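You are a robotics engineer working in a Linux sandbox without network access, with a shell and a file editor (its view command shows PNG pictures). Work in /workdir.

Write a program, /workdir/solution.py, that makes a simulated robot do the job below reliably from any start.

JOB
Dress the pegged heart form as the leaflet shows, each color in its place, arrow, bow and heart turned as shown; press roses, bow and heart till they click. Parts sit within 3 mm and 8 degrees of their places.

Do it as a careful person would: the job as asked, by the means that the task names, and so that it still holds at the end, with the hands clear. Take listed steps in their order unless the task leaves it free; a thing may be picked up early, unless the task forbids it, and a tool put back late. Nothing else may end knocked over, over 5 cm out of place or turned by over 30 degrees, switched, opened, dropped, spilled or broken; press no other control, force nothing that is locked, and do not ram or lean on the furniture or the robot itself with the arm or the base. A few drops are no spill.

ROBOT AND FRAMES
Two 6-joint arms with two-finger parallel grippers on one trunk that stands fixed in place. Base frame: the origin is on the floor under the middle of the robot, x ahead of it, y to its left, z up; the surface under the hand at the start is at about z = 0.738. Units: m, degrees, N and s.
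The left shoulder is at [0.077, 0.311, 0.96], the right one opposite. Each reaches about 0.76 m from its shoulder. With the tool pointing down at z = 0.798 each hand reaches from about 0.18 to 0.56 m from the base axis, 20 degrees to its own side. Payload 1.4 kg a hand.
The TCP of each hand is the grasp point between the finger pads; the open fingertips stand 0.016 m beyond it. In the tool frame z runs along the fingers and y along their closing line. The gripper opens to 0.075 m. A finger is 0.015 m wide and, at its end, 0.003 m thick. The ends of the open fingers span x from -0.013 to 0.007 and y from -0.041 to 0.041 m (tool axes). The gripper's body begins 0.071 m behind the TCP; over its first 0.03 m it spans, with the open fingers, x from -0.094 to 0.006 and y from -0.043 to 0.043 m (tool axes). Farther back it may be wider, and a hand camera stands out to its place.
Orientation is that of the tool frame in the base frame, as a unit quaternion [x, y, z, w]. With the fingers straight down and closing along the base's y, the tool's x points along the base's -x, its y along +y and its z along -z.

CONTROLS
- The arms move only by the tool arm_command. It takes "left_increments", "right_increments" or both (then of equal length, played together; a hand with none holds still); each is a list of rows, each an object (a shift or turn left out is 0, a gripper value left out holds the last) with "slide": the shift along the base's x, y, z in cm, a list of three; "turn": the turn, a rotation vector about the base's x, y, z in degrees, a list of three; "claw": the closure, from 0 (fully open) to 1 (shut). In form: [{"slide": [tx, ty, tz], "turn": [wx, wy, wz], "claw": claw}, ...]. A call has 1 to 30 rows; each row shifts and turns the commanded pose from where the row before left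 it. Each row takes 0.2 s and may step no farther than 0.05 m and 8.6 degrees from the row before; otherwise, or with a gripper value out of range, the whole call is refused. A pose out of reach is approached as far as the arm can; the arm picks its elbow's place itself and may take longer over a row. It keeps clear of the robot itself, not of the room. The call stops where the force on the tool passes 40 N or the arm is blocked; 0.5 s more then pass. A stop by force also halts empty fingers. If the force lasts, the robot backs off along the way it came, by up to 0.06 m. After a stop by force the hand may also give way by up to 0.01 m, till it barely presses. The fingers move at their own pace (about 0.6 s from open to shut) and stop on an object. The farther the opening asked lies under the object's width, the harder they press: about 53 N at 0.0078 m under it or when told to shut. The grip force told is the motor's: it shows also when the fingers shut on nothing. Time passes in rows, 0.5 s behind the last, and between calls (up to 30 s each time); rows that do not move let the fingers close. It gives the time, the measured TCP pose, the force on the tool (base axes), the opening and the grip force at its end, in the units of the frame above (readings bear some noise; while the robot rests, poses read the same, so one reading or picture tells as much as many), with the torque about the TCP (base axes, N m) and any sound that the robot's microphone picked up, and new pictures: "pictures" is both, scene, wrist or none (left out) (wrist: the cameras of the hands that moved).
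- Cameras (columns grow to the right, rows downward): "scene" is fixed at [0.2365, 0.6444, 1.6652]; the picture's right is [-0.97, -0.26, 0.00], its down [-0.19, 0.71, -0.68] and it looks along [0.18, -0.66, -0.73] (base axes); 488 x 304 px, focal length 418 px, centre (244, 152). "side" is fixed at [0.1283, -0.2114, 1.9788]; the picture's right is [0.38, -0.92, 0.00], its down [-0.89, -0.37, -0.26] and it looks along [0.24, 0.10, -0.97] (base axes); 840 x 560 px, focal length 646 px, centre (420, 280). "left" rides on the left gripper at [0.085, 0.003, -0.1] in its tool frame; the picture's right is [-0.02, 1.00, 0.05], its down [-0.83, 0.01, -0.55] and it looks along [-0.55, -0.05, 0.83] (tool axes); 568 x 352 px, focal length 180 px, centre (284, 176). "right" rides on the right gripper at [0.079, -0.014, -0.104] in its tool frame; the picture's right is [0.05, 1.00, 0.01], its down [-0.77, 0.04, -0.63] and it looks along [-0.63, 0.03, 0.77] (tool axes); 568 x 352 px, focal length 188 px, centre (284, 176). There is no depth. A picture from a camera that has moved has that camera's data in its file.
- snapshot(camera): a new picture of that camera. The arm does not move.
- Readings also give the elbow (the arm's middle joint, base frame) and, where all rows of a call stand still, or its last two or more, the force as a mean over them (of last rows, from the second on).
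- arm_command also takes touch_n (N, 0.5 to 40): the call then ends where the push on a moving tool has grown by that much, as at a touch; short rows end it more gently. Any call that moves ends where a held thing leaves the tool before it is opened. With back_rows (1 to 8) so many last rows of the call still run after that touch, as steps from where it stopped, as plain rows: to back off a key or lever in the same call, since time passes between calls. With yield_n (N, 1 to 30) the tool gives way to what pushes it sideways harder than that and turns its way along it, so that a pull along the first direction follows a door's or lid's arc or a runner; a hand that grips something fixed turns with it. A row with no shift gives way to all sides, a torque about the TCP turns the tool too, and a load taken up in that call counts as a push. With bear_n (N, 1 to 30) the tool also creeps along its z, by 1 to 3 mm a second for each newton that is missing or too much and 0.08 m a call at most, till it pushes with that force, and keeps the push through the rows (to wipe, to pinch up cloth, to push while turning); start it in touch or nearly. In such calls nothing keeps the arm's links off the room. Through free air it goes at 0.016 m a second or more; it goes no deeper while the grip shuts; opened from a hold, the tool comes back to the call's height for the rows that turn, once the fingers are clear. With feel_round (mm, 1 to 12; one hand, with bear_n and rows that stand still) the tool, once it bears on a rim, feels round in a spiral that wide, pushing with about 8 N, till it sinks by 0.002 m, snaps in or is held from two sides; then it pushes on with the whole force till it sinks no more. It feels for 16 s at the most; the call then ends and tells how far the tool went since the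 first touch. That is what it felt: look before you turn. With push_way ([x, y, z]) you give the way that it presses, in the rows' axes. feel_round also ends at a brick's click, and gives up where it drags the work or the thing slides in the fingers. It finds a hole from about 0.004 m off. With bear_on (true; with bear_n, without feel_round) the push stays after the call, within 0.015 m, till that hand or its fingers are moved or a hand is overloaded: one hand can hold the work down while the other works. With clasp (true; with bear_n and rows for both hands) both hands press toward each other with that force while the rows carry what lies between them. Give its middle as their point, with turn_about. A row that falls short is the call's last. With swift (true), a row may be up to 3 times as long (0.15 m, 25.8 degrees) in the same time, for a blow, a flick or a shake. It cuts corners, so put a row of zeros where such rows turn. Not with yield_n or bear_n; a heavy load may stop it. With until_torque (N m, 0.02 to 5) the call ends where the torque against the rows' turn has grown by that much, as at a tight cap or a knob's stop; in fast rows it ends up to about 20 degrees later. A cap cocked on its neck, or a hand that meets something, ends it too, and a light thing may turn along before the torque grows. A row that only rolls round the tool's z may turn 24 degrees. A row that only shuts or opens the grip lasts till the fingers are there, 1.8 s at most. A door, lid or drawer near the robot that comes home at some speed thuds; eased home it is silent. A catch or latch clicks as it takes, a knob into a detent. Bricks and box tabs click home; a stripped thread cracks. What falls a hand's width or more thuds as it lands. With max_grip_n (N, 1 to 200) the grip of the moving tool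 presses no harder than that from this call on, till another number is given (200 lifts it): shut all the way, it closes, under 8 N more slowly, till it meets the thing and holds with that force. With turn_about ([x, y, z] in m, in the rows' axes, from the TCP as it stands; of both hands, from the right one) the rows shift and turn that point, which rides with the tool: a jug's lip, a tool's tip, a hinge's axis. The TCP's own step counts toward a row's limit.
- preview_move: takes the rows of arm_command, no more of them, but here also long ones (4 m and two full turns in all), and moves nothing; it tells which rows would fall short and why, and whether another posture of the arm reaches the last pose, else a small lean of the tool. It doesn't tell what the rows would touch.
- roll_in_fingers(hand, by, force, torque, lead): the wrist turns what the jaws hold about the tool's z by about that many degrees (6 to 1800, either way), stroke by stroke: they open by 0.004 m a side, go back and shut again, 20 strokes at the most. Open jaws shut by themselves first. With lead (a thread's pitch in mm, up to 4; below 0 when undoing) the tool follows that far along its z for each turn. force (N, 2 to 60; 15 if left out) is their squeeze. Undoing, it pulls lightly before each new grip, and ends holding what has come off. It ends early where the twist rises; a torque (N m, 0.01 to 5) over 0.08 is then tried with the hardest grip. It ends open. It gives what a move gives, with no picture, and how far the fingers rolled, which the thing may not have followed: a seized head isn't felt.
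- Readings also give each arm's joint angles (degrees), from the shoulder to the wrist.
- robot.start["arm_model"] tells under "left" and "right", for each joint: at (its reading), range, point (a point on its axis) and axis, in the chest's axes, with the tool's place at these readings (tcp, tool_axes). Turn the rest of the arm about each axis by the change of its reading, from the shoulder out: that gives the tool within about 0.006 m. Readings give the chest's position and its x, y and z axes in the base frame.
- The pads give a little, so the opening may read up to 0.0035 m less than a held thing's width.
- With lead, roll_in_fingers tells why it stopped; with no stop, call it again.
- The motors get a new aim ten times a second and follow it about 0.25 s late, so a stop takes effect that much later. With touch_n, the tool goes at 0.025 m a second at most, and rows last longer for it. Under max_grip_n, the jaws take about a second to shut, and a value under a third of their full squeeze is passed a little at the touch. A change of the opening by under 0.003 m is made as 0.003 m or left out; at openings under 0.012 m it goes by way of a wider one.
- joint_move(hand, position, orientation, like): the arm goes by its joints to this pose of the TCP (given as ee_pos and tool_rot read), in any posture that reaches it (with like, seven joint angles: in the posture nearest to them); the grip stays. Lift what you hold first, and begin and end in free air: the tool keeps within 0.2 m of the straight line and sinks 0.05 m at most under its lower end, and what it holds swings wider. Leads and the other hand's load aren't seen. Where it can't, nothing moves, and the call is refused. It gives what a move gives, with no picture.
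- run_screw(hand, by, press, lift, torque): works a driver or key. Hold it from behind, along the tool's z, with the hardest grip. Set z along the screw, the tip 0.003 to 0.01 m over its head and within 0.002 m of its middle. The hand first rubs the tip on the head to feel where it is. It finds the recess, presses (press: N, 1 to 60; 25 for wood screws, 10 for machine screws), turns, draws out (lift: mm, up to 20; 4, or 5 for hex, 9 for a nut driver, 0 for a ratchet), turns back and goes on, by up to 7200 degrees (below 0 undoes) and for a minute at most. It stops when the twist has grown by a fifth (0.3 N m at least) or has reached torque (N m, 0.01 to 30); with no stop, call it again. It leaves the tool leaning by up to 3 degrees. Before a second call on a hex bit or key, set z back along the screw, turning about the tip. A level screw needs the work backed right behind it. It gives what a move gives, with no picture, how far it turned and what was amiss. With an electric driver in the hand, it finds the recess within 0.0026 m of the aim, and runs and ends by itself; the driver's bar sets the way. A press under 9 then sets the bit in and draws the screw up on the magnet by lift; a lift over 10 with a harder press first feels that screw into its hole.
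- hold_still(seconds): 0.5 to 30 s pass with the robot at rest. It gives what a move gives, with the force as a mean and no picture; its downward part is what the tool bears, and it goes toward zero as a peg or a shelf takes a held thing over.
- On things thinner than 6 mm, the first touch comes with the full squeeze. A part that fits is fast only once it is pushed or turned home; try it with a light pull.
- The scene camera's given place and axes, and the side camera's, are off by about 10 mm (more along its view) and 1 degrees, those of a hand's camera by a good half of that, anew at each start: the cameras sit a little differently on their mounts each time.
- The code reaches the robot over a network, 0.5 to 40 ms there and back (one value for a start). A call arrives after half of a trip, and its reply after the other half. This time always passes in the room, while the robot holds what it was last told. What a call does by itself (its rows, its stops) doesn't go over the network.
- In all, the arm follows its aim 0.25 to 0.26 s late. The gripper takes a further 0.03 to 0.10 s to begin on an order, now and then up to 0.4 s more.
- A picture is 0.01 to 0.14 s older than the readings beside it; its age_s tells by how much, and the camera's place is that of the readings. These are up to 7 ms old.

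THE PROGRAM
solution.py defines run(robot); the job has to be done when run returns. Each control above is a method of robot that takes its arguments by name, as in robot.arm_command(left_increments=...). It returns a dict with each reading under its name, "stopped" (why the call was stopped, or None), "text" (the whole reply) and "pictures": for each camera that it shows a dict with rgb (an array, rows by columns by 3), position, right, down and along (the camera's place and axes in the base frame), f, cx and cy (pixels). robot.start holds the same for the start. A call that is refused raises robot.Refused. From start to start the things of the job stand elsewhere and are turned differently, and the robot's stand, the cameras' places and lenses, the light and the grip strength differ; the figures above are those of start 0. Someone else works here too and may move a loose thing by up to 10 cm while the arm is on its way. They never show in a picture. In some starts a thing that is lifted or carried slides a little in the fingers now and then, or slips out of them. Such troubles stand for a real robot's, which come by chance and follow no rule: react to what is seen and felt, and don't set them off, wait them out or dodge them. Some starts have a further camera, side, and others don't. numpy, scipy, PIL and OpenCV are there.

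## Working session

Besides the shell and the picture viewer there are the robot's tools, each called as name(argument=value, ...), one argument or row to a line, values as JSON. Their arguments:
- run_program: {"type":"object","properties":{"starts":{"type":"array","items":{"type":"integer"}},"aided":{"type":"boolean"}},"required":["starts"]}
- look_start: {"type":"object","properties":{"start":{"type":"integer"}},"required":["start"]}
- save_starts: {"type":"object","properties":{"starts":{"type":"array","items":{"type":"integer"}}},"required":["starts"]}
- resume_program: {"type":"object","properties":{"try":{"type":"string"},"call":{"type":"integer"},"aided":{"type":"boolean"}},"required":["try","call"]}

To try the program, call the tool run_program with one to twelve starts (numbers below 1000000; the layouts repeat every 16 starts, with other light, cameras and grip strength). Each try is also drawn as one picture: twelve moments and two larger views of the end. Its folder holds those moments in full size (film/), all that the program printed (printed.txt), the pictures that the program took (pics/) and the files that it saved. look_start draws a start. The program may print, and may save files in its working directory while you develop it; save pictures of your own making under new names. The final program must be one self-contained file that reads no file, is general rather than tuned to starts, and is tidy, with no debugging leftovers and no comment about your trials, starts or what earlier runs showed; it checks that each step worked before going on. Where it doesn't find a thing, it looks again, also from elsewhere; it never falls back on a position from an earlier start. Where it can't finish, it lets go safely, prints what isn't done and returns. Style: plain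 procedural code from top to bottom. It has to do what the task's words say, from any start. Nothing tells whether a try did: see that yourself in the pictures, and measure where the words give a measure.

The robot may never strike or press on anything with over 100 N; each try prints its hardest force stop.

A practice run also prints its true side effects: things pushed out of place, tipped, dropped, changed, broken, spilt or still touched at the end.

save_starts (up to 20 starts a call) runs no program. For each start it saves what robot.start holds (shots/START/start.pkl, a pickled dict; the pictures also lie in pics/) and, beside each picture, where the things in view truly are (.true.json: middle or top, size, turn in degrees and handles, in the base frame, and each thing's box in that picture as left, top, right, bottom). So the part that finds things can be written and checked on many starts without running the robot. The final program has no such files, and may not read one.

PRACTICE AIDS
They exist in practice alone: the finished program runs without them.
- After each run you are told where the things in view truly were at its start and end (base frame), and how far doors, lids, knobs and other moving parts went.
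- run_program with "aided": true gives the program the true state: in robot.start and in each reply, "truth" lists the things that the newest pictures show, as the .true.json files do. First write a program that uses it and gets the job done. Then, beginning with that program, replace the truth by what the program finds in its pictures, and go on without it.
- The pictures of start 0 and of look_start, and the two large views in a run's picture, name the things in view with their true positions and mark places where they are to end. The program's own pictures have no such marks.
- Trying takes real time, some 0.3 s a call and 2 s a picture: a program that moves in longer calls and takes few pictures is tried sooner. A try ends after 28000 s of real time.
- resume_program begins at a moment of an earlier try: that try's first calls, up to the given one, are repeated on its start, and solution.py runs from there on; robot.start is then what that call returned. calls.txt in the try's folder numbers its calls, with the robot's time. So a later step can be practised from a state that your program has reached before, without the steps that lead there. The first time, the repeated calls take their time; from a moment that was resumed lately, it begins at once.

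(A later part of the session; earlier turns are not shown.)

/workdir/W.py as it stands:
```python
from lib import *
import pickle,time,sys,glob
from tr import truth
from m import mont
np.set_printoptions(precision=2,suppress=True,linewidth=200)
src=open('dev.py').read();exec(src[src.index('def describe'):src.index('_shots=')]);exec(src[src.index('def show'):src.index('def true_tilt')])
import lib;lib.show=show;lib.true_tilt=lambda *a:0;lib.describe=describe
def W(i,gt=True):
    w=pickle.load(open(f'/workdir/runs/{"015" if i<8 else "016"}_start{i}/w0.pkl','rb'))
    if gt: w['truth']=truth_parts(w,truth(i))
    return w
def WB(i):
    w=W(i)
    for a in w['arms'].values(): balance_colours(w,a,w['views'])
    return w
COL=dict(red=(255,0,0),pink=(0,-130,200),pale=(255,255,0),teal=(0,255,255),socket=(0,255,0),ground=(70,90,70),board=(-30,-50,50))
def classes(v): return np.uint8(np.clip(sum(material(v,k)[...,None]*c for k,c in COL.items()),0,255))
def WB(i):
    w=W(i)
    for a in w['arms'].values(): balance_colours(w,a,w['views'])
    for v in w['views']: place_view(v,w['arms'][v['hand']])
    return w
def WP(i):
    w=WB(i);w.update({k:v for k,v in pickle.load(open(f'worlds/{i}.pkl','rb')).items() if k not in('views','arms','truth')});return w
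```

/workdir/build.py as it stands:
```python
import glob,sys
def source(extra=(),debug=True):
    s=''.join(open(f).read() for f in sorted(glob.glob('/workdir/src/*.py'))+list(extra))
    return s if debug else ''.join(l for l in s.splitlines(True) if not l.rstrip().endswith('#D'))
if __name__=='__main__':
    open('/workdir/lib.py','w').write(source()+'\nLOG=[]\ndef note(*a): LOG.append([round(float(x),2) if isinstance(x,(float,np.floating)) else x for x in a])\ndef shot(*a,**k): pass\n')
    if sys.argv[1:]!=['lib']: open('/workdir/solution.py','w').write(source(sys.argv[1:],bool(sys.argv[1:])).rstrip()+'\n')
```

```bash
cd /workdir && cat src/70_handle.py src/80_job.py dev.py
```

```text
# ---------------------------------------------------------------- handling

LEVERS = {"rose": 0.0, "heart": 0.02, "bow": 0.02, "arrow": 0.116}
PLAY = {"rose": (0.5, 0.01), "heart": (0.7, 6), "bow": (0.7, 6), "arrow": (0.7, 3)}    # likely pitch and yaw in the fingers


def unhidden(world, view, part):
    """The view without the parts that stand in front of this one, or that look like it."""
    def distance(each):
        return norm(each["pose"][:2, 3] - view["camera"][:2, 3])
    return hidden_by(world, view, [each for each in world["parts"] if each is not part and each["kind"] != "arrow" and (
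        distance(each) < distance(part) or MATERIALS[each["name"]] == MATERIALS[part["name"]])], 1)


def sight_part(world, view, part, reach):
    """Measures a lying part afresh. Tells whether it still lies there."""
    view, spread = unhidden(world, view, part), np.array([reach / 2, reach / 2, 2.5 * MM, 0.1 * DEG, 0.1 * DEG, 5 * DEG])
    rough, agreement, _ = fit_colours(world, part["name"], part["pose"], [view], reach, np.diag(spread[:3]))
    pose, share = max((fit_part(world, part["kind"], start, [view], spread, (4, 2.5, 1.5), frame(start[:3, 3]))
                       for start in (part["pose"], rough)), key=lambda fit: fit[1])
    note("sight", show(between(part["pose"], rough))[:3], agreement, show(between(part["pose"], pose))[[0, 1, 2, 5]], share)  #D
    shot(world, view, [(part["kind"], pose)], "sight")  #D
    if agreement > 0.15:
        part["pose"] = pose if share > 0.3 and lean(pose) < 15 * DEG else rough
    return agreement > 0.15


def vanished(world, view):
    """The loose parts in whose places the picture shows bare ground."""
    masks = [cover(view, [carry(part["pose"], corners) for _, corners in pieces_of(world, part["kind"])]) * view["free"]
             for part in loose_parts(world)]
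    return [part for part, mask in zip(loose_parts(world), masks)
            if best_views([view], middle_of(world, part["name"], part["pose"]), 1)
            and (material(view, "ground") * mask).sum() > 0.8 * mask.sum() + 30]


def check_grip(world, arm, fresh=False):
    """Measures how the part sits in the fingers, when it is freshly gripped or has slid. Gives the picture."""
    view, part = look(arm), arm["load"]
    if arm["width"] < 8 * MM:
        raise RuntimeError("the " + part["name"] + " has left the fingers")
    upward, seen = arm["pose"][2, :3], in_hand(view)
    ahead = unit(np.cross([0, 1, 0], upward))
    pivot = frame([0, 0, 0], np.array([ahead, np.cross(upward, ahead), upward]).T)
    spread = np.array([3 * MM, 3 * MM, 2 * MM, 0.01 * DEG, *np.multiply(PLAY[part["kind"]], DEG)])
    rough, agreement, _ = fit_colours(world, part["name"], arm["grip"], [seen], 0.012, (pivot[:3, :3] * spread[:3]).T)
    grip, share = max((fit_part(world, part["kind"], start, [seen], spread, (4, 2.5, 1.5), pivot)
                       for start in (arm["grip"], rough)), key=lambda fit: fit[1])
    marks = np.array([[-1, 0, 0], [1, 0, 0]]) * LEVERS[part["kind"]] * world["scale"]
    slide = norm(project(seen, carry(grip, marks)) - project(seen, carry(arm["grip"], marks)), axis=1).max()
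    note("grip", show(between(inv(pivot) @ arm["grip"], inv(pivot) @ rough))[:3], agreement, show(between(inv(pivot) @ arm["grip"], inv(pivot) @ grip)), share, "slide", slide, arm["width"], true_tilt(world, part))  #D
    if fresh or slide > 1.5:
        arm["grip"], part["pose"] = grip, arm["pose"] @ grip
    return view


def pick(world, move):
    """Picks a part up. Tells whether it lay as expected; if not, it has been looked for again."""
    arm, part = move["arm"], move["part"]
    park(world, other_arm(world, arm))
    tool = part["pose"] @ inv(move["grip"])
    travel(world, arm, raised(tool, 0.05), best_opening(world, arm, part, tool, move["width"]), 2, picture=True)
    for height, reach in ((0.025, 0.016), (0, 0.008), (None, 0.006)):
        view = look(arm)
        gone = vanished(world, view) if sight_part(world, view, part, reach) else [part]
        if gone:
            note("GONE", [each["name"] for each in gone])  #D
            look_again(world, gone)
            return False
        if height is not None:
            glide(arm, raised(part["pose"] @ inv(move["grip"]), height), 0.007, rest=2, picture=True)
    goal = part["pose"] @ inv(move["grip"])
    note("down", show(between(goal, arm["pose"])))  #D
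    steer(arm, np.eye(4), goal, LEVERS[part["kind"]] / 3, 1.3 * MM)
    stay(arm, 4, width=0, picture=True)
    if abs(arm["width"] + MM - move["width"]) > 7 * MM:
        note("width", arm["width"], move["width"])  #D
        raise RuntimeError("the fingers did not close on the " + part["name"])
    arm.update(load=part, grip=inv(arm["pose"]) @ part["pose"], clicks=0)
    check_grip(world, arm, fresh=True)
    glide(arm, raised(arm["pose"], 0.04), rest=0)
    return True


def locate_place(world, view, place):
    """Where this picture shows a place on the form."""
    spread = np.repeat([4 * MM, 0.7 * DEG], 3)
    form, share = fit_work(world, view, world["form"], world["form"] @ place, spread, (7, 4, 2, 1.5))
    note("form", show(between(world["form"] @ place, form @ place)), share)  #D
    return form @ place


def feel_for_peg(arm, drop):
    """Lets the part down by the shoulder, then feels round till it sinks onto its peg."""
    point = (arm["pose"] @ arm["grip"])[:3, 3]
    start = arm["aim"] + np.eye(6)[1] * FRICTION[1]
    command(arm, np.linspace(start, start - np.eye(6)[1] * drop / motion_matrix(arm, arm["joints"], point)[2, 1], 4))
    note("lowered", ((arm["pose"] @ arm["grip"])[:3, 3] - point) / MM, drop, arm["force"])  #D
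    point = (arm["pose"] @ arm["grip"])[:3, 3]  #D
    play(arm, [{}] * 3, bear_n=14, feel_round=5, push_way=[0, 0, -1])
    note("felt", ((arm["pose"] @ arm["grip"])[:3, 3] - point) / MM, arm["clicks"])  #D
    reset_aim(arm)


def press(arm, forces):
    """Pushes the held part straight down, harder and harder, till it clicks. Tells whether it did."""
    joints = arm["joints"]
    give = motion_matrix(arm, joints, (arm["pose"] @ arm["grip"])[:3, 3])[2] / STIFFNESS
    for force in forces:
        command(arm, [(arm["aim"] + joints - force * give) / 2] + [joints - force * give] * 3)
        if arm["clicks"] > 0:
            break
    note("pressed", force, arm["force"], arm["clicks"] > 0)  #D
    command(arm, np.linspace(arm["aim"], joints, 4)[1:])
    return arm["clicks"] > 0


def seat(world, move, place):
    """Puts the held part on its peg and presses it home. Tells whether it is."""
    arm, part, size = move["arm"], move["part"], world["scale"] * MM
    turn = inv(world["form"] @ place) @ move["goal"]
    travel(world, arm, raised(move["goal"] @ inv(arm["grip"]), 0.045), rest=2, picture=True)
    goal = locate_place(world, check_grip(world, arm), place) @ turn
    for attempt in range(5):
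        glide(arm, raised(goal @ inv(arm["grip"]), 0.017), 0.007, picture=True)
        goal = locate_place(world, check_grip(world, arm), place) @ turn
        top = raised(goal, 9.2 * size)
        note("before", show(between(goal, part["pose"])))  #D
        steer(arm, arm["grip"], top, LEVERS[part["kind"]], 0.6 * MM, 6 * MM)
        feel_for_peg(arm, part["pose"][2, 3] - top[2, 3] + 3 * MM)
        if arm["clicks"] > 0:
            return True
        view = check_grip(world, arm)
        goal = locate_place(world, view, place) @ turn
        note("LOWERED", attempt, show(between(goal, part["pose"])), arm["force"])  #D
        shot(world, view, [(part["kind"], part["pose"]), ("peg", goal)], "low")  #D
        height = part["pose"][2, 3] - goal[2, 3]
        if height > 5 * MM:
            # It rests on the peg's top, which tells how far from the camera it is.
            ray = part["pose"][:3, 3] - view["camera"][:3, 3]
            part["pose"][:3, 3] += unit(ray) * np.clip(0.7 * (9.2 * size - height) / unit(ray)[2], -4 * MM, 4 * MM)
            arm["grip"] = inv(arm["pose"]) @ part["pose"]
        elif part["kind"] == "arrow" or press(arm, (15, 20, 26, 32)):
            return True
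    return False


def let_go(world, arm):
    part, arm["load"] = arm["load"], None
    stay(arm, 3, width=best_opening(world, arm, part, arm["pose"], arm["width"]))
    glide(arm, raised(arm["pose"], 0.05), picture=True)


def set_down(world, move):
    """Puts the held part down on the board or the table, and sees how it has come to lie."""
    arm, part = move["arm"], move["part"]
    tool = move["goal"] @ inv(move["grip"])
    travel(world, arm, raised(tool, 0.04), rest=2, picture=True)
    check_grip(world, arm)
    for step in (0.007, 0.003):
        gap = part_balls(part["kind"], part["pose"], world["scale"])[:, 2].min() - ground_height(world, tool[:3, 3])
        if gap > 2 * MM:
            glide(arm, frame([*tool[:2, 3], arm["pose"][2, 3] - gap], tool[:3, :3]), step, rest=1)
    note("set down", show(between(move["goal"], part["pose"])), arm["force"])  #D
    let_go(world, arm)
    part["pose"] = move["rest"]
    if lean(part["pose"]) > 15 * DEG or not sight_part(world, look(arm), part, 0.016):
        look_again(world, [part])


# ---------------------------------------------------------------- the job

def is_done(world, step):
    return any(part.get("step") == step for part in world["parts"])


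def make_way(world, parts, target):
    """Brings one of these parts to where it can be taken better, or else clears a neighbour away."""
    neighbours = [each for each in loose_parts(world) if each["name"] != parts[0]["name"]
                  and norm(each["pose"][:3, 3] - parts[0]["pose"][:3, 3]) < 0.11]
    for part in parts + sorted(neighbours, key=lambda each: norm(each["pose"][:3, 3] - parts[0]["pose"][:3, 3])):
        move = relay_move(world, part, target)
        if move:
            note("===== relay", describe(move), move["goal"][:2, 3] * 100, lean(move["goal"]) / DEG)  #D
            if pick(world, move):
                set_down(world, move)
            return
    raise RuntimeError("no way to take the " + parts[0]["name"])


def work_on(world, step):
    """Does the next thing that a step of the leaflet needs."""
    name, place = step[0], place_of(world, step[1])
    parts = [part for part in loose_parts(world) if part["name"] == name]
    if not parts:
        raise RuntimeError("no " + name + " in sight")
    doubtful = [part for part in parts if lean(part["pose"]) > 15 * DEG and not part.get("seen close")]
    moves = [direct_move(world, part, part["pose"], world["form"] @ place) for part in parts]
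    move = min(filter(None, moves), key=lambda move: move["cost"], default=None)
    move and note("=====", describe(move))  #D
    if move is None and doubtful:
        look_again(world, doubtful[:1])
    elif move is None:
        make_way(world, parts, world["form"] @ place)
    elif pick(world, move):
        if not seat(world, move, place):
            raise RuntimeError("the " + name + " does not go home")
        move["part"].update(step=step, place=place)
        let_go(world, move["arm"])
        move["part"]["pose"] = world["form"] @ place


def free_hands(world):
    """Puts down what a hand still holds, and lifts the hands clear."""
    for arm in world["arms"].values():
        part = arm["load"]
        if part and "place" not in part and arm["width"] > 8 * MM and not arm["clicks"]:
            glide(arm, raised(arm["pose"], 0.04))
            move = relay_move(world, part, world["form"])
            if move:
                set_down(world, move)
        if arm["load"] or arm["pose"][2, 3] < world["table"] + 0.09:
            let_go(world, arm)


def do_step(world, step):
    """Works on a step till it is done, taking stock after every mishap."""
    mishaps, shaken = 0, False
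    for _ in range(20):
        if is_done(world, step) or mishaps > 5:
            return
        try:
            if shaken:
                free_hands(world)
                take_stock(world)
                shaken = False
            save_world(world)  #D
            work_on(world, step)
        except world["mishaps"] as mishap:
            print("Trying again:", mishap)
            note("MISHAP", mishap)  #D
            mishaps, shaken = mishaps + 1, True


def run(robot):
    robot = wrap_robot(robot)  #D
    world = dict(arms={name: new_arm(robot, name) for name in ("left", "right")}, furniture=[], parts=[],
                 form=frame([0, 0, TABLE_HEIGHT + 0.028]), table=TABLE_HEIGHT + 0.04,
                 chance=np.random.default_rng(1), mishaps=(RuntimeError, robot.Refused))
    views = get_bearings(world)
    map_room(world, views)
    find_parts(world, views)
    for step in STEPS:
        do_step(world, step)
    for arm in world["arms"].values():
        park(world, arm)

# ---- development only
import pickle as _pk, time as _time
np.set_printoptions(precision=2,suppress=True,linewidth=200)
class Rec:
    def __init__(s,robot):
        s.r=robot;s.start=robot.start;s.Refused=robot.Refused;s.f=open('calls.pkl','wb');s.last=robot.start;s.n=0;s.t=robot.start.get('t',0);s.put('start',{},robot.start)
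    def put(s,name,k,r):
        r=dict(r);r['pictures']={a:dict(b,rgb=cv2.imencode('.png',b['rgb'],[cv2.IMWRITE_PNG_COMPRESSION,1])[1]) for a,b in r.get('pictures',{}).items()}
        _pk.dump((name,k,r),s.f);s.f.flush()
    def __getattr__(s,name):
        def f(**k):
            try: r=getattr(s.r,name)(**k)
            except s.Refused as e:
                s.put(name,k,{'refused':str(e)});note('REFUSED',name,str(e)[:200]);raise
            s.n+=1;s.put(name,k,r);s.last=r;s.t=r.get('t',s.t)
            x=[l for l in r['text'].split('\n') if not l.startswith(('t:','left_','right_','chest','left joints','right joints'))]
            if name!='preview_move' and (x or r['stopped']): note('  reply:',[l[:150] for l in x] or r['stopped'])
            return r
        return f
_log=open('log.txt','w');_R=[None]
def note(*a):
    print(f'[{_R[0].n} {_R[0].t:.0f}]' if _R[0] else '',*[round(float(x),4) if isinstance(x,(float,np.floating)) else x for x in a],file=_log,flush=True)
def wrap_robot(robot):
    _R[0]=Rec(robot);return _R[0]
def things(name): return [t for t in _R[0].last.get('truth',[]) if t['name'].endswith(name)]
def tool_at(p,yaw,tilt): return frame(p,spin(2,yaw*DEG)@spin(1,-tilt*DEG)@DOWN)
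def save_world(world):
    w=dict(world,arms={k:dict(a,robot=None,picture=None) for k,a in world['arms'].items()},mishaps=None)
    _pk.dump(w,open(f'w{_R[0].n}.pkl','wb'))
def load_world(robot,path):
    w=_pk.load(open(path,'rb'));w['mishaps']=(RuntimeError,robot.Refused);w.setdefault('chance',np.random.default_rng(1))
    for a in w['arms'].values(): a['robot']=robot;take_readings(a,robot.start);a['picture']=None
    return w
def describe(m):
    a=m['arm'];T=m['part']['pose']@inv(m['grip']);U=m['goal']@inv(m['grip'])
    return f"{m['part']['name']} {m['part']['pose'][:2,3]*100} {a['name'][0].upper()} tilt{np.degrees(np.arcsin(-T[2,0])):.0f}>{np.degrees(np.arcsin(-U[2,0])):.0f} roll{readings_for(a,T)[5]/DEG:.0f}>{readings_for(a,U)[5]/DEG:.0f}"+(f" w{m['width']/MM:.0f} x{inv(m['grip'])[0,3]/MM:.0f} bank{np.degrees(np.arcsin(T[2,1])):.0f}" if m['part']['kind']!='rose' else '')+f" ={m['cost']:.1f}"
def truth_parts(world,T=None):
    T=T or _R[0].last['truth'];f=[t for t in T if 'form' in t['name']]
    if f and 'G' not in world: f=f[0];world['G']=world['form']@inv(frame([*f['centre'][:2],f['foot_top_z'][0]+.02*world['scale']],spin(2,f['yaw']*DEG)))
    o=[];s=world['scale']*MM
    for t in T:
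        k=t['name'].split()[-1]
        if k in SHAPES:
            off,dy={'rose':((0,0),0),'heart':((0,0),-24.3),'bow':((-4,12.5),0),'arrow':((1,0),0)}[k]
            o.append(dict(kind=k,pose=world['G']@frame(t['centre'],spin(2,t['yaw']*DEG)@spin(0,t['tilt']*DEG))@frame([off[0]*s,off[1]*s,-t['size'][2]/2],spin(2,dy*DEG))))
    return o
_shots=[0]
def shot(world,view,items,tag='',half=None):
    P=[project(view,carry(T,p)) for k,T in items for _,p,_ in silhouette(view,pieces_of(world,k) if k!='peg' else [('x',layers(circle(2.5),0,9)*MM)],T)]
    uv=np.vstack(P) if P else view['centre'][None];c=(uv.min(0)+uv.max(0))/2;h=half or np.abs(uv-c).max()*1.2+6
    im=cv2.warpAffine(view['rgb'],np.array([[h/150,0,c[0]-h],[0,h/150,c[1]-h]]),(300,300),flags=cv2.INTER_CUBIC|cv2.WARP_INVERSE_MAP)
    for u in (uv-c+h)*150/h: cv2.circle(im,(int(u[0]+.5),int(u[1]+.5)),0,(255,255,0))
    im=im[::-1,::-1,::-1].copy();cv2.putText(im,f'{_R[0].n if _R[0] else ""} {tag}',(3,14),0,.45,(255,255,0));cv2.imwrite(f's{_shots[0]:03d}.png',im);_shots[0]+=1
def show(c): return np.asarray(c)*np.repeat([1e3,1/DEG],3)
def true_tilt(world,part):
    T=things(part['kind'])
    if not T: return ''
    t=min(T,key=lambda t:norm(t['centre']-part['pose'][:3,3]));return f"true tilt {t['tilt']} yaw {t['yaw']} mine {lean(part['pose'])/DEG:.1f}"
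def start_truth(i):
    import json,glob
    o=[]
    for f in glob.glob(f'/workdir/shots/{i}/pics/*.true.json'):
        for t in json.load(open(f))['things']:
            t.pop('box',None)
            if t not in o:o.append(t)
    return o
```

```bash
cd /workdir && cat src/15_shapes.py src/45_survey.py src/50_parts.py src/55_find.py
```

```text
# ---------------------------------------------------------------- the kit

# The form's frame lies in its top face, with y from the tip to the lobes. Leaves (x, y, slant) and pegs
# run anticlockwise from the tip.
RIGHT_LEAVES = np.array([[20.1, -100.6, -31.3], [60.3, -60.4, -59.2], [99.9, -19.5, -29.6], [125.2, 28.2, -26.5],
                         [117.4, 79.4, 43.6], [77.2, 112.1, 58.0], [25.5, 109.5, -52.4]])
LEAVES = np.vstack([RIGHT_LEAVES, RIGHT_LEAVES[::-1] * [-1, 1, -1]])
RIGHT_PEGS = np.array([[0, -120.6], [40.2, -80.4], [80.4, -40.2], [119.3, 1.1], [131.2, 55.3], [103.6, 103.5],
                       [50.8, 120.8], [0, 98.4]])
PEGS = np.vstack([RIGHT_PEGS, RIGHT_PEGS[6:0:-1] * [-1, 1]])
PEG_RADIUS, PEG_HEIGHT, FORM_HEIGHT = 2.5, 10, 20
LOBE_CENTRE, LOBE_RADIUS, HALF_BAND = np.array([54.9, 43.4]), 77.1, 22.0


def band_line(offset, sweep=115, length=0.98):
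    """Points and outward normals along the form's band, that far outside its middle line."""
    angles = np.linspace(-45, sweep, 16) * DEG
    normals = np.c_[np.cos(angles), np.sin(angles)]
    points = LOBE_CENTRE + normals * (LOBE_RADIUS + offset)
    run = np.linspace(0.05, length, 14)[:, None] * (LOBE_CENTRE[0] + LOBE_RADIUS * normals[0, 0])
    points, normals = np.vstack([points, points[0] - run]), np.vstack([normals, normals[0] + 0 * run])
    return np.vstack([points, points * [-1, 1]]), np.vstack([normals, normals * [-1, 1]])


def form_edges():
    """The edges in the form's top face: for each kind its map's name, points and outward normals."""
    t = np.linspace(-0.75, 0.75, 6)
    points, normals = [], []
    for (x, y, slant), side in itertools.product(LEAVES, (1, -1)):
        turn = spin(2, slant * DEG)[:2, :2]
        points.append(np.c_[16.5 * t, side * 7 * (1 - t * t)] @ turn.T + [x, y])
        normals.append(unit(np.c_[14 * t / 16.5, side + 0 * t]) @ turn.T)
    outer, inner = band_line(HALF_BAND), band_line(-HALF_BAND, 125, 0.85)
    return [("green", layers(np.vstack(points), 0), layers(np.vstack(normals), 0)),
            ("warm", layers(np.vstack([outer[0], inner[0]]), 0), layers(np.vstack([outer[1], -inner[1]]), 0))]


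FORM_EDGES = form_edges()

# A part's frame lies in its bottom face, at its hole; the arrow's lies under its peg, with x toward the head.
# Its shape is a list of convex pieces, each with the name of the map in which it stands out.
HEART_LOBE = np.array([[6, -15.3], [21.9, 0.3], [24.8, 6.4], [25.5, 9.7], [25.2, 13.1], [24, 16.3], [22, 19.2],
                       [19.2, 21.4], [16, 22.7], [12.5, 22.9], [9.2, 22.1], [6.2, 20.5], [3.8, 18.4], [2, 15.8],
                       [0, 9.7], [0, -15.3]])
BOW_LOOP = np.array([[9.9, 5.3], [28.3, 6.6], [32.6, 2.7], [34.4, -11.7], [29.2, -18.2], [7.8, -4.8]])
BOW_TAIL = np.array([[9.1, -7.5], [25.1, -39.9], [16.7, -36.5], [13.2, -44.5], [2.1, -11.4]])
FEATHER = np.array([[-156.4, 0], [-168.3, 19.4], [-139.7, 19.4], [-127.8, 8.2], [-127.8, 0]])
SHAFT = np.linspace(-127.8, 132.2, 9)
ARROW_TOP, ARROW_HOLES = 11.7, np.array([[116.0, 0], [-116.0, 0]])
BLOOM_WIDTH, BLOOM_HEIGHT = 44, 27
MIDDLES = {"rose": BLOOM_HEIGHT, "heart": 7.5, "bow": 9}
ROSE_TILTS = {0: 0.0, 30: 0.25, 62: 0.15, 105: 0.25, 148: 0.15, 180: 0.15}    # how a rose may lie, and how unlikely that is
SHAPES = {
    "rose": [("dark green", turned((11.5, 0), (11.5, 14.1))),
             ("pale", turned((11.5, 14.1), (22.5, 27), (17.6, 33), (7, 38)))],
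    "heart": [("red", layers(outline, 0, 15))
              for outline in (HEART_LOBE, HEART_LOBE * [-1, 1], [[6, -15.3], [-6, -15.3], [0, -22.9], [0, 0]])],
    "bow": [("teal", turned((8.6, 0), (10.5, 12), (9.9, 17), (7, 21.5)))]
    + [("teal", layers(BOW_LOOP * [side, 1], 0.4, 16.8)) for side in (1, -1)]
    + [("teal", layers(BOW_TAIL[corners] * [side, 1], 1.8, 2.6))
       for side in (1, -1) for corners in ([0, 1, 2, 4], [0, 2, 3, 4])],
    "arrow": [("pale", layers([[a, 8.2], [b, 8.2], [a, -8.2], [b, -8.2]], ARROW_TOP)) for a, b in zip(SHAFT, SHAFT[1:])]
    + [("pale", layers(outline, ARROW_TOP))
       for outline in (FEATHER, FEATHER * [1, -1], [[132.2, 20.2], [132.2, -20.2], [168.2, 0]])]
    + [("dark", layers(circle(2.8, hole), ARROW_TOP + 0.01)) for hole in ARROW_HOLES]}
MATERIALS = {"red rose": "red", "pink rose": "pale", "cream rose": "pale", "heart": "red", "bow": "teal", "arrow": "pale"}

# The room that a part takes, as round-ended bars: the two ends, the radius, bottom and top.
BULK = {"rose": [((0, 0), (0, 0), 12, 0, 38), ((0, 0), (0, 0), 18, 16, 36), ((0, 0), (0, 0), 22.5, 22, 33)],
        "heart": [((-12, 10), (12, 10), 13.5, 0, 15), ((0, -11), (0, 0), 12, 0, 15)],
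        "bow": [((-22, -5), (22, -5), 13, 0, 17), ((0, 0), (0, 0), 10.5, 0, 22), ((-13, -32), (13, -32), 12, 0, 2.5)],
        "arrow": [((-160, 0), (160, 0), 8.2, 0, 12), ((-152, 0), (-143, 0), 22, 0, 12), ((142, 0), (142, 0), 21, 0, 12),
                  ((0, 0), (0, 0), 2.5, 0, 21)],
        "form": [(a, b, HALF_BAND, -FORM_HEIGHT, 0) for a, b in zip(PEGS, np.roll(PEGS, 1, 0))]
        + [(peg, peg, PEG_RADIUS, 0, PEG_HEIGHT) for peg in PEGS]}

TABLE_HEIGHT, BOARD_THICKNESS = 0.738, 8.7 * MM    # the first is only a guess to begin the measuring with
LEAFLET_WIDTH, LEAFLET_HEIGHT, LEAFLET_LEAN = 0.4, 0.3, 25 * DEG

# The leaflet's steps: which part goes where in the form's frame (x, y, z in mm, turn).
ARROW_RUN, ARROW_MIDDLE = PEGS[4] - PEGS[12], (PEGS[4] + PEGS[12]) / 2
STEPS = [(colour + " rose", (*PEGS[peg], 0, 0))
         for colour, pegs in (("red", (3, 11, 0)), ("cream", (5, 9, 1, 13)), ("pink", (6, 8, 2, 10))) for peg in pegs]
STEPS += [("arrow", (*ARROW_MIDDLE, 0, np.arctan2(ARROW_RUN[1], ARROW_RUN[0]))), ("bow", (*PEGS[7], 0, 0)),
          ("heart", (*ARROW_MIDDLE, ARROW_TOP, 0))]


def viewpoint(arm, target, distance, rotation, ahead=22 * DEG):
    """The tool pose at which the camera sees a point, that far ahead of the tool's own direction."""
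    way = np.array([-np.sin(ahead), 0, np.cos(ahead)])
    return frame(target - rotation @ (arm["mount"][:3, 3] + distance * way), rotation)


def usable(world, arm, blocks, pose, margin):
    joints = readings_for(arm, pose)
    return joint_room(joints) > 3 * DEG and clearance(world, arm, blocks, joints, OPENING) > margin


def look_round(world, arm, aside=0):
    """Pictures of the table from high up, two of them with the fingers shut."""
    park(world, other_arm(world, arm))
    near = [(0.27, swing, 5) for swing in (50, 20, -10, -35, -60)]
    far = [(0.37, swing, 12) for swing in (-50, -30, -10, 10, 35)]
    views = []
    for index, (reach, swing, tilt) in enumerate(near + far):
        swing = (swing + aside) * DEG * arm["side"]
        pose = frame(arm["base"] + [reach * np.cos(swing), reach * np.sin(swing), 0.04], tool_turn(swing, tilt * DEG))
        travel(world, arm, pose, 0 if index in (1, 3) else OPENING, rest=3, picture=True)
        views.append(look(arm))
    return views


def take_pictures(world, arm, poses):
    views = []
    park(world, other_arm(world, arm))
    while poses:
        nearest = np.argmin([np.abs(readings_for(arm, pose) - arm["joints"]).max() for pose in poses])
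        travel(world, arm, poses.pop(nearest), OPENING, rest=3, picture=True)
        views.append(look(arm))
    return views


def study(world, arm, point, scatter, count):
    """Pictures of a spot from several sides."""
    chance, blocks, poses = world["chance"], obstacles(world, arm, [other_arm(world, arm)]), []
    for _ in range(3000):
        target = point + np.r_[chance.uniform(-scatter, scatter, 2), 0]
        turn = tool_turn(*(chance.uniform([-70, -20, -22], [70, 35, 22]) * DEG + [bearing(arm, target), 0, 0]))
        pose = viewpoint(arm, target, chance.uniform(0.22, 0.45), turn)
        unknown = "leaflet" not in world and carry(inv(world["form"]), pose[:3, 3])[1] > 0.06
        if pose[2, 3] > world["form"][2, 3] + 0.09 and not unknown and usable(world, arm, blocks, pose, 0.03):
            poses.append(pose)
        if len(poses) == 2 * count:
            break
    return take_pictures(world, arm, sorted(poses, key=lambda pose: norm(pose[:3, 3] - point))[:count])


def survey(world):
    """Pictures of the board and its surroundings, each time from somewhere else."""
    views = []
    for arm in world["arms"].values():
        blocks, poses = obstacles(world, arm, [other_arm(world, arm)]), []
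        for reach, tilt, shown in ((0.22, -18, 0.2), (0.31, -6, 0.33), (0.39, 12, 0.5)):
            for swing in (np.arange(-80, 60, 26) + world["chance"].uniform(0, 26)) * DEG:
                ahead = spin(2, swing)[:, 0]
                pose = frame(arm["base"] + reach * ahead + 0.02 * UP, tool_turn(swing, tilt * DEG))
                near = depth_in(world["board outline"], arm["base"] + shown * ahead) > -0.13
                if near and usable(world, arm, blocks, pose, 0.03):
                    poses.append(pose)
        views += take_pictures(world, arm, poses)
    return views


def balance_colours(world, arm, views):
    """Sets a camera's colour balance by the board inside the form."""
    views = [view for view in views if view["hand"] == arm["name"]]
    spots = carry(world["form"], layers(circle(15, (0, 10)), -FORM_HEIGHT) * MM)[:, None]
    colours = np.vstack([sample(view["rgb"], project(view, spots))[sample(view["free"], project(view, spots)) > 0.9]
                         for view in views])
    arm["balance"] = BOARD_COLOUR / np.float32(np.percentile(colours, range(25, 76), 0).mean(0))
    for view in views:
        view.update(balance=arm["balance"], maps={})


def get_bearings(world):
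    """Finds the form and measures both arms and their cameras against it. Gives all the pictures."""
    arms, views = list(world["arms"].values()), []
    for arm in arms:
        seen = look_round(world, arm)
        measure_mount(arm, seen)
        for view in seen:
            place_view(view, arm)
        views += seen
    if not sum(sight_form(view, world) for view in views):
        views += [view for arm in arms for view in look_round(world, arm, 12)]
        if not sum(sight_form(view, world) for view in views):
            raise RuntimeError("the form is not in sight")
    for arm in reversed(arms):
        calibrate(world, views)
        seen = study(world, arm, world["form"][:3, 3], 0.06, 11)
        for view in seen:
            sight_form(view, world)
        views += seen
    world["misfit"] = calibrate(world, views)
    world["table"] = world["board"] - BOARD_THICKNESS
    for arm in arms:
        balance_colours(world, arm, views)
    return views

# ---------------------------------------------------------------- finding the parts

FLAT = np.array([8 * MM, 8 * MM, 0.3 * MM, 0.1 * DEG, 0.1 * DEG, 10 * DEG])
LYING = {"rose": FLAT, "heart": FLAT, "bow": FLAT, "arrow": FLAT + [0, 0, 0.5 * MM, 0, 0.3 * DEG, 0]}


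def pieces_of(world, kind):
    return [(name, corners * world["scale"] * MM) for name, corners in SHAPES[kind]]


def middle_of(world, name, pose):
    return carry(pose, np.vstack([corners for _, corners in pieces_of(world, name.split()[-1])]).mean(0))


def in_hand(view):
    """The view as seen from the tool frame."""
    return dict(view, camera=inv(view["tool"]) @ view["camera"])


def outline_of(view, pieces, pose, kind):
    """A part's outline; that of a bloom counts for little, as its petals are uneven."""
    return [(name, points, normals * (0.15 if (kind, name) == ("rose", "pale") else 1))
            for name, points, normals in silhouette(view, pieces, pose)]


def fit_part(world, kind, pose, views, spread, reaches, pivot=None):
    """Lays a part's outline on pictures. Gives its pose, and the share of the outline that fits."""
    pieces = pieces_of(world, kind)
    pose, _, fitting, tried = fit_edges(views, lambda view, placed: outline_of(view, pieces, placed, kind), pose,
                                        pose if pivot is None else pivot, spread, reaches)
    return pose, fitting / tried


def overlay(world, view, name, pose, reach):
    """Slides a part's colours over a picture. Gives the best shift (pixels), the area that agrees there less that
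    which doesn't, the area in view, and the whole area."""
    eye = view["camera"][:3, 3]
    pieces = [({"dark green": 2, "dark": 3}.get(edge, 1), carry(pose, corners))
              for edge, corners in pieces_of(world, name.split()[-1])]
    pixels = np.clip(project(view, np.vstack([corners for _, corners in pieces])), -100, 800)
    low, size = np.floor(pixels.min(0)), np.int32(np.ptp(pixels, axis=0)) + 2
    labels = np.zeros(size[::-1], np.uint8)
    for label, corners in sorted(pieces, key=lambda piece: (piece[0] == 3, -norm(piece[1].mean(0) - eye))):
        hull = cv2.convexHull(np.int32(np.round(np.clip(project(view, corners) - low, -2000, 2000) * 8)))
        cv2.fillConvexPoly(labels, hull, label, shift=3)
    way = middle_of(world, name, pose) - eye
    reach = int(np.ceil(reach * view["f"] / norm(way)))
    window = np.dstack(np.meshgrid(*(np.arange(-reach, length + reach) for length in size))) + low
    free = sample(view["free"], window)
    colour, socket, ground = (sample(material(view, shown), window) for shown in (MATERIALS[name], "socket", "ground"))
    gains = sum(cv2.matchTemplate(agreement * free, np.float32(labels == label), cv2.TM_CCORR)
                for label, agreement in ((1, 2 * colour - 1 - socket), (2, 3 * socket - ground), (3, 6 - 16 * colour)))
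    areas = np.array([gains.max(), free[reach:-reach, reach:-reach][labels > 0].sum(), (labels > 0).sum()])
    shift = np.argwhere(gains >= areas[0] - 0.02 * areas[1]).mean(0)[::-1] - reach
    return shift, *(areas * (way @ view["camera"][:3, 2]) ** 3 / norm(way) / view["f"] ** 2)


def fit_colours(world, name, pose, views, reach, ways=np.diag([0.05, 0.05, 0])):
    """Shifts a part along three ways, each as long as it is likely, till its colours lie on the pictures.

    Gives its pose, how well they agree (from -1 to 1), and the mean area by which they do."""
    middle, matches = middle_of(world, name, pose), []
    for view in views:
        shift, gain, seen, whole = overlay(world, view, name, pose, reach)
        if seen > 0.2 * whole > 0:
            matches.append((view, project(view, middle) + shift, gain, seen))
    if not matches:
        return pose, -1.0, 0.0

    def misses(x):
        return np.concatenate([(project(view, middle + x @ ways) - pixel) * max(gain / seen, 0.1)
                               for view, pixel, gain, seen in matches])
    change = robust_step(misses, np.zeros(3), np.ones(3), 1.0)[0]
    gain, seen = np.mean([match[2:] for match in matches], 0)
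    return frame(pose[:3, 3] + change @ ways, pose[:3, :3]), gain / seen, gain


def hidden_by(world, view, parts, margin=2):
    """The view with these parts masked out."""
    pieces = [carry(part["pose"], corners) for part in parts for _, corners in pieces_of(world, part["kind"])]
    return dict(view, free=view["free"] * ~cover(view, pieces, margin))


def fit_work(world, view, pose, pivot, spread, reaches):
    """Lays the form, with its bare pegs and the parts that are on it, on a picture."""
    mounted, size = [part for part in world["parts"] if "place" in part], world["scale"] * MM
    pieces = [("dark green", layers(circle(PEG_RADIUS - 0.1, peg, 10), 0, 8.2) * size) for peg in PEGS]
    pieces += [("bloom" if (part["kind"], name) == ("rose", "pale") else name, carry(part["place"], corners))
               for part in mounted for name, corners in pieces_of(world, part["kind"])]

    def edges(view, placed):
        free = np.float32(~cover(view, [carry(placed, corners) for _, corners in pieces], 3))
        outlines = [outline for outline in silhouette(view, pieces, placed, 3.0) if outline[0] != "bloom"]
        for name, points, normals in form_outline(view, placed, world["scale"]):
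            seen = sample(free, project(view, carry(placed, points))[:, None])[:, 0] > 0.9
            outlines.append((name, points[seen], normals[seen]))
        return outlines
    view = hidden_by(world, view, [part for part in world["parts"] if "place" not in part], 4)
    pose, _, fitting, tried = fit_edges([view], edges, pose, pivot, spread, reaches)
    return pose, fitting / max(tried, 50)



# ---------------------------------------------------------------- searching the table

CELL, CORNER, CELLS = 2.5 * MM, np.array([-0.05, -1.05]), (420, 760)


def top_view(views, names, height):
    """Maps of materials on a level plane, blended from all pictures; steep and near ones count most."""
    sums = np.zeros((len(names) + 1, *CELLS[::-1]), np.float32)
    for view in views:
        size = view["free"].shape[::-1]
        lens = np.array([[view["f"], 0, view["centre"][0]], [0, view["f"], view["centre"][1]], [0, 0, 1]])
        warp = lens @ inv(view["camera"])[:3] @ [[CELL, 0, CORNER[0]], [0, CELL, CORNER[1]], [0, 0, height], [0, 0, 1]]
        steep = -unit(rays(view, np.dstack(np.meshgrid(*np.linspace(0, size, 30).T))))[..., 2]
        weight = view["free"] * cv2.resize(np.float32((steep - 0.3).clip(0) ** 2 / (view["camera"][2, 3] - height)), size)
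        sums += [cv2.warpPerspective(image, warp, CELLS, flags=cv2.INTER_LINEAR | cv2.WARP_INVERSE_MAP)
                 for image in [weight] + [weight * material(view, name) for name in names]]
    return sums[1:] / (sums[0] + 0.01)


def footprint(outlines, corner=CORNER, cells=CELLS, margin=0.0):
    """Mask of convex outlines, seen from above."""
    mask = np.ones(cells[::-1], np.uint8)
    for outline in outlines:
        cv2.fillConvexPoly(mask, cv2.convexHull(np.int32(np.round((outline[:, :2] - corner) / CELL * 8))), 0, shift=3)
    return cv2.distanceTransform(mask, cv2.DIST_L2, 3) <= margin / CELL


def match_outline(image, outlines, yaws, gap, rim):
    """For each cell, how much more the image shows inside a shape than in a rim round it, and at which yaw."""
    half = int((norm(np.vstack(outlines)[:, :2], axis=1).max() + gap + rim) / CELL) + 1
    scores, turns = np.full(image.shape, -1.0, np.float32), np.zeros(image.shape)
    for yaw in yaws:
        inside, near, far = (footprint([outline @ spin(2, yaw).T for outline in outlines], -half * CELL,
                                       (2 * half + 1,) * 2, margin) for margin in (0, gap, gap + rim))
        score = cv2.filter2D(image, -1, np.float32(inside / inside.sum() - (far ^ near) / (far ^ near).sum()))
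        turns[score > scores] = yaw
        scores = np.maximum(score, scores)
    return scores, turns


def peaks(scores, turns, count, apart):
    """The best matches that lie apart from each other: score and pose on the floor."""
    for _ in range(count):
        _, score, _, cell = cv2.minMaxLoc(scores)
        yield score, frame([*(CORNER + np.array(cell) * CELL), 0], spin(2, turns[cell[::-1]]))
        cv2.circle(scores, cell, int(apart / CELL), -1, -1)


def form_footprint(world, margin):
    return footprint([carry(world["form"], layers(band_line(HALF_BAND)[0], 0) * world["scale"] * MM)], margin=margin)


def region_round_form(world, image):
    """The convex outline of the area that a map shows round the form."""
    area, form = cv2.morphologyEx(np.uint8(image > 0.5), cv2.MORPH_OPEN, np.ones((5, 5))), form_footprint(world, 0)
    labels = cv2.connectedComponents(cv2.dilate(area | form, np.ones((15, 15))))[1]
    cells = np.argwhere(area * (labels == labels[form][0]))[:, ::-1]
    return cv2.convexHull(np.float32(cells * CELL + CORNER))[:, 0]


def map_room(world, views):
    """Finds the outlines of board and table, and the leaflet, which leans back behind the form."""
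    board, ground = top_view(views, ["board"], world["board"])[0], top_view(views, ["ground"], world["table"])[0]
    world["board outline"] = cv2.boxPoints(cv2.minAreaRect(region_round_form(world, board)))
    world["table outline"] = region_round_form(world, ground)
    foot, yaws = box((-LEAFLET_WIDTH / 2, LEAFLET_WIDTH / 2), (0, 0.03), (0,)), np.arange(-40, 41, 2) * DEG
    scores, turns = match_outline(np.where(form_footprint(world, 0.015), 0, 1 - ground), [foot],
                                  heading(world["form"]) + yaws, 0, 0.02)
    scores *= footprint([carry(world["form"], box((-0.3, 0.3), (0.1, 0.4), (0,)))])
    world["leaflet"] = raised(next(peaks(scores, turns, 1, 0))[1], world["table"])
    middle = world["leaflet"] @ frame([0, 0, 0], spin(0, -LEAFLET_LEAN)) @ frame([0, 0.1, LEAFLET_HEIGHT / 2])
    world["furniture"] = [block(middle, [LEAFLET_WIDTH / 2 + 0.015, 0.1, LEAFLET_HEIGHT / 2])]


def ground_height(world, point):
    if gaps_to(blocks_of("form", world["form"], world["scale"]), np.r_[point[:2], world["board"] + MM, 0][None]).min() < 0:
        return world["form"][2, 3]
    return world["board" if depth_in(world["board outline"], point) > 0 else "table"]


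def resting(world, kind, point, rotation):
    """The pose of a part that touches the ground, with its middle, or a rose with its bloom, over a point."""
    if kind == "arrow":
        return arrow_at_rest(world, frame(point, spin(2, heading(rotation))))
    lowest = min((corners @ rotation[2]).min() for _, corners in pieces_of(world, kind))
    foot = point - rotation[:, 2] * MIDDLES[kind] * world["scale"] * MM
    return frame([*foot[:2], ground_height(world, point) - lowest], rotation)


def arrow_at_rest(world, pose):
    """Sinks the arrow till its middle is lowest; across the board's edge it comes to lie aslant."""
    outline = np.vstack([corners for _, corners in pieces_of(world, "arrow")[:-2]]) * [1, 1, 0]
    heights = [ground_height(world, point) for point in carry(pose, outline)]
    slope_x, slope_y, height = linprog(UP, -(outline + UP), np.negative(heights), bounds=(None, None)).x
    return frame([*pose[:2, 3], height], pose[:3, :3] @ rotation_of([slope_y, -slope_x, 0]))


def best_views(views, point, count):
    """The nearest pictures that show a point freely."""
    def distance(view):
        return norm(view["camera"][:3, 3] - point)
    around = layers(circle(0.02, count=6), 0) + point
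    views = sorted((view for view in views if sample(view["free"], project(view, around)[:, None]).mean() > 0.8), key=distance)
    return [view for view in views[:count] if distance(view) < distance(views[0]) + 0.22]


def settle_rose(world, name, point, views):
    """Tells from pictures how the rose near a point lies: upright, on its bloom, or on its side."""
    def tried(point, yaw, tilt, reach):
        pose = resting(world, "rose", point, spin(2, yaw * DEG) @ spin(1, tilt * DEG))
        pose, _, gain = fit_colours(world, name, pose, views, reach)
        score = gain / (0.8 * BLOOM_WIDTH * size) ** 2 - ROSE_TILTS[tilt]
        return dict(score=score, yaw=yaw, tilt=tilt, pose=pose, point=carry(pose, UP * BLOOM_HEIGHT * size))

    def best(ways):
        return max(ways, key=lambda way: way["score"])
    size = world["scale"] * MM
    rough = [best(tried(point, yaw, tilt, 0.015) for yaw in (range(0, 360, 45) if tilt % 180 else [0]))
             for tilt in ROSE_TILTS]
    fine = [best(tried(way["point"], way["yaw"] + turn, way["tilt"], 0.003)
                 for turn in (range(-24, 25, 8) if way["tilt"] % 180 else [0]))
            for way in rough if way["score"] > best(rough)["score"] - 0.15]
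    note("rose", [(w["tilt"], round(w["score"], 2)) for w in rough + fine])  #D
    return best(fine)["pose"]


def candidates(world, views, name):
    """Poses at which the pictures show a loose part that looks like this one, the surest first."""
    kind, size = name.split()[-1], world["scale"] * MM
    views = [hidden_by(world, view, world["parts"], 1) for view in views]
    if kind == "rose":
        images = [top_view(views, [MATERIALS[name], "socket"], world["board"] + height * size) for height in (6, 22)]
        images = [np.maximum(bloom, socket * ramp(cv2.blur(bloom, (15, 15)), 0.15, 0.35)) for bloom, socket in images]
        scores, turns = np.max([match_outline(image, [layers(circle(18), 0) * size], [0], 0.008, 0.01)
                                for image in images], 0)
    else:
        shown, step = {"arrow": ("white", 2), "bow": ("teal", 10), "heart": ("scarlet", 10)}[kind]
        scores, turns = match_outline(top_view(views, [shown], world["board"] + 9 * size)[0],
                                      [corners for _, corners in pieces_of(world, kind)],
                                      np.arange(0, 180 if kind == "arrow" else 360, step) * DEG, 0.003, 0.01)
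    taken = [carry(part["pose"], corners) for part in world["parts"] for _, corners in pieces_of(world, part["kind"])]
    taken.append(carry(world["leaflet"], box((-LEAFLET_WIDTH / 2, LEAFLET_WIDTH / 2), (0.005, 0.5), (0,))))
    scores *= (footprint([world["table outline"]], margin=0.01) & footprint([world["board outline"]], margin=0.3)
               & ~footprint(taken, margin=0.005))
    found = [dict(kind=kind, pose=resting(world, kind, pose[:3, 3], pose[:3, :3]))
             for score, pose in peaks(scores, turns, 12 if kind == "rose" else 3, 0.034) if score > 0.25]
    for guess in found:
        pose = guess["pose"]
        seen = best_views(views, middle_of(world, name, pose), 6)
        if kind == "rose":
            seen = [hidden_by(world, view, [other for other in found if other is not guess], 0) for view in seen]
            pose = settle_rose(world, name, pose[:3, 3], seen)
        else:
            pose, _ = max((fit_part(world, kind, pose @ frame([0, 0, 0], spin(2, turn * DEG)), seen, LYING[kind],
                                    (6, 4, 2, 1.5)) for turn in ((0, 180) if kind == "arrow" else (-15, 0, 15))),
                          key=lambda fit: fit[1])
            pose = resting(world, kind, pose[:3, 3], spin(2, heading(pose)))
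        agreement = fit_colours(world, name, pose, seen, 0.003)[1]
        note("found", name, pose[:3, 3] * 100, round(heading(pose) / DEG), round(lean(pose) / DEG), agreement)  #D
        if agreement > 0.1:
            yield pose


def pinkness(world, views, pose):
    """The share of a pale bloom that is pink."""
    bloom = carry(pose, pieces_of(world, "rose")[1][1])
    masks = [(view, cover(view, [bloom]) * view["free"]) for view in best_views(views, bloom.mean(0), 5)]
    return np.median([(material(view, "pink") * mask).sum() / (1 + (material(view, "pale") * mask).sum())
                      for view, mask in masks])


def loose_parts(world):
    return [part for part in world["parts"] if "place" not in part]


def forget(world, parts):
    world["parts"] = [part for part in world["parts"] if not any(part is each for each in parts)]


def lacking(world, name):
    return sum(step[0] == name for step in STEPS) - sum(part["name"] == name for part in world["parts"])


def find_parts(world, views):
    """Finds the parts whose whereabouts are not known."""
    for names in (["arrow"], ["bow"], ["heart"], ["red rose"], ["cream rose", "pink rose"]):
        poses = candidates(world, views, names[0])
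        while any(lacking(world, name) for name in names) and (pose := next(poses, None)) is not None:
            name = names[int(len(names) > 1 and pinkness(world, views, pose) > 0.3)]
            len(names) > 1 and note("pinkness", pinkness(world, views, pose))  #D
            if lacking(world, name):
                world["parts"].append(dict(name=name, kind=name.split()[-1], pose=pose))


def look_again(world, parts):
    """Searches for these parts anew, from close by where the first of them was."""
    point = middle_of(world, parts[0]["name"], parts[0]["pose"])
    arm = min(world["arms"].values(), key=lambda arm: abs(norm((point - arm["base"])[:2]) - 0.35))
    views = study(world, arm, point, 0.02, 4)
    forget(world, parts)
    known = len(world["parts"])
    find_parts(world, views)
    for part in world["parts"][known:]:
        part["seen close"] = norm(part["pose"][:3, 3] - point) < 0.06


def find_form_again(world, views):
    """Corrects the form's pose, in case that it was moved."""
    size = world["scale"] * MM
    leaves = [layers(circle(1) * [14, 7] @ spin(2, slant * DEG)[:2, :2].T + [x, y], 0) * size for x, y, slant in LEAVES]
    scores, turns = match_outline(top_view(views, ["socket"], world["form"][2, 3])[0], leaves,
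                                  heading(world["form"]) + np.arange(-45, 46, 1.5) * DEG, 0.003, 0.006)
    scores *= footprint([world["form"][None, :3, 3]], margin=0.15)
    score, pose = next(peaks(scores, turns, 1, 0))
    change = between(world["form"], raised(pose, world["form"][2, 3]))
    note("form again", score, show(change))  #D
    if score > 0.15 and (norm(change[:3]) > 5 * MM or abs(change[5]) > 2 * DEG):
        move_form(world, nudged(world["form"], change))


def move_form(world, pose):
    world["form"] = pose
    for part in world["parts"]:
        if "place" in part:
            part["pose"] = pose @ part["place"]


def take_stock(world):
    """Looks over the whole table and finds the form and all loose parts anew."""
    views = survey(world)
    find_form_again(world, views)
    forget(world, loose_parts(world))
    for part in world["parts"]:
        seen = best_views(views, middle_of(world, part["name"], part["pose"]), 4)
        note("mounted", part["name"], fit_colours(world, part["name"], part["pose"], seen, 0.006)[1])  #D
        if seen and fit_colours(world, part["name"], part["pose"], seen, 0.006)[1] < -0.1:
            forget(world, [part])
    find_parts(world, views)
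```

```bash
cd /workdir && cat q12.py; cat res.sh; cat e_res.py; time python3 q12.py 0 6 9 10 13 2>&1 | tail -80
```

```text
from W import *
for i in map(int,sys.argv[1:]):
    w=pickle.load(open(f'worlds/{i}.pkl','rb'));w['chance']=np.random.default_rng(1);print('##',i)
    for name,spot in STEPS:
        C=[p for p in loose_parts(w) if p['name']==name];Q=w['form']@place_of(w,spot);p=C[0];rel=False
        for k in range(4):
            M=[m for p in C if (m:=direct_move(w,p,p['pose'],Q))]
            if M:
                m=min(M,key=lambda m:m['cost']);p=m['part']
                if m['cost']>7 or rel: print('  ',describe(m))
                break
            t=time.time();rel=True
            for p in C:
                m=relay_move(w,p,Q)
                if m: break
            if not m: print('   NO',name,p['pose'][:2,3],round(time.time()-t));break
            print('   relay',describe(m),round(lean(m['goal'])/DEG),round(time.time()-t),'s');p['pose']=m['rest']
        p['pose']=Q;p['place']=place_of(w,spot)
# usage: res.sh WORLDFILE CALL [first:last steps]
cat > e_res.py <<X
def run(robot):
    robot=wrap_robot(robot);robot.n=$2;world=load_world(robot,'/workdir/$1')
    for step in STEPS[${3:-:}]: do_step(world,step)
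    for arm in world["arms"].values(): park(world, arm)
X
python3 build.py dev.py e_res.py
def run(robot):
    robot=wrap_robot(robot);robot.n=87;world=load_world(robot,'/workdir/runs/017_start0/w87.pkl')
    for step in STEPS[:]: do_step(world,step)
    for arm in world["arms"].values(): park(world, arm)
## 0
## 6
   NO arrow [ 0.62 -0.46] 0
   relay bow [ 62.23 -29.78] R tilt35>35 roll66>20 w22 x0 bank0 =45.6 0 5 s
   relay bow [40.43 12.22] L tilt5>5 roll-57>-35 w22 x0 bank-0 =40.0 0 12 s
   relay bow [34.7  1.9] L tilt5>5 roll-35>-55 w22 x0 bank-0 =38.5 0 10 s
   relay bow [52.28 16.77] L tilt5>5 roll-55>-47 w22 x-0 bank-0 =38.2 0 9 s
## 9
## 10
   NO pink rose [ 0.17 -0.03] 0
## 13
   relay red rose [36.26 12.09] L tilt48>-48 roll-4>32 =4.7 84 18 s
   relay red rose [31.06 19.06] R tilt45>-11 roll-14>-65 =6.5 6 5 s
   red rose [39.49  1.2 ] L tilt45>45 roll-5>-66 =5.3
   relay cream rose [52.4   8.89] L tilt48>-48 roll-4>70 =5.2 84 13 s
   relay cream rose [41.48  1.21] R tilt25>-31 roll18>35 =3.8 6 7 s
   cream rose [36.13 -7.52] R tilt20>20 roll0>46 =2.5
real	1m55.093s
user	1m55.027s
sys	0m0.036s
```

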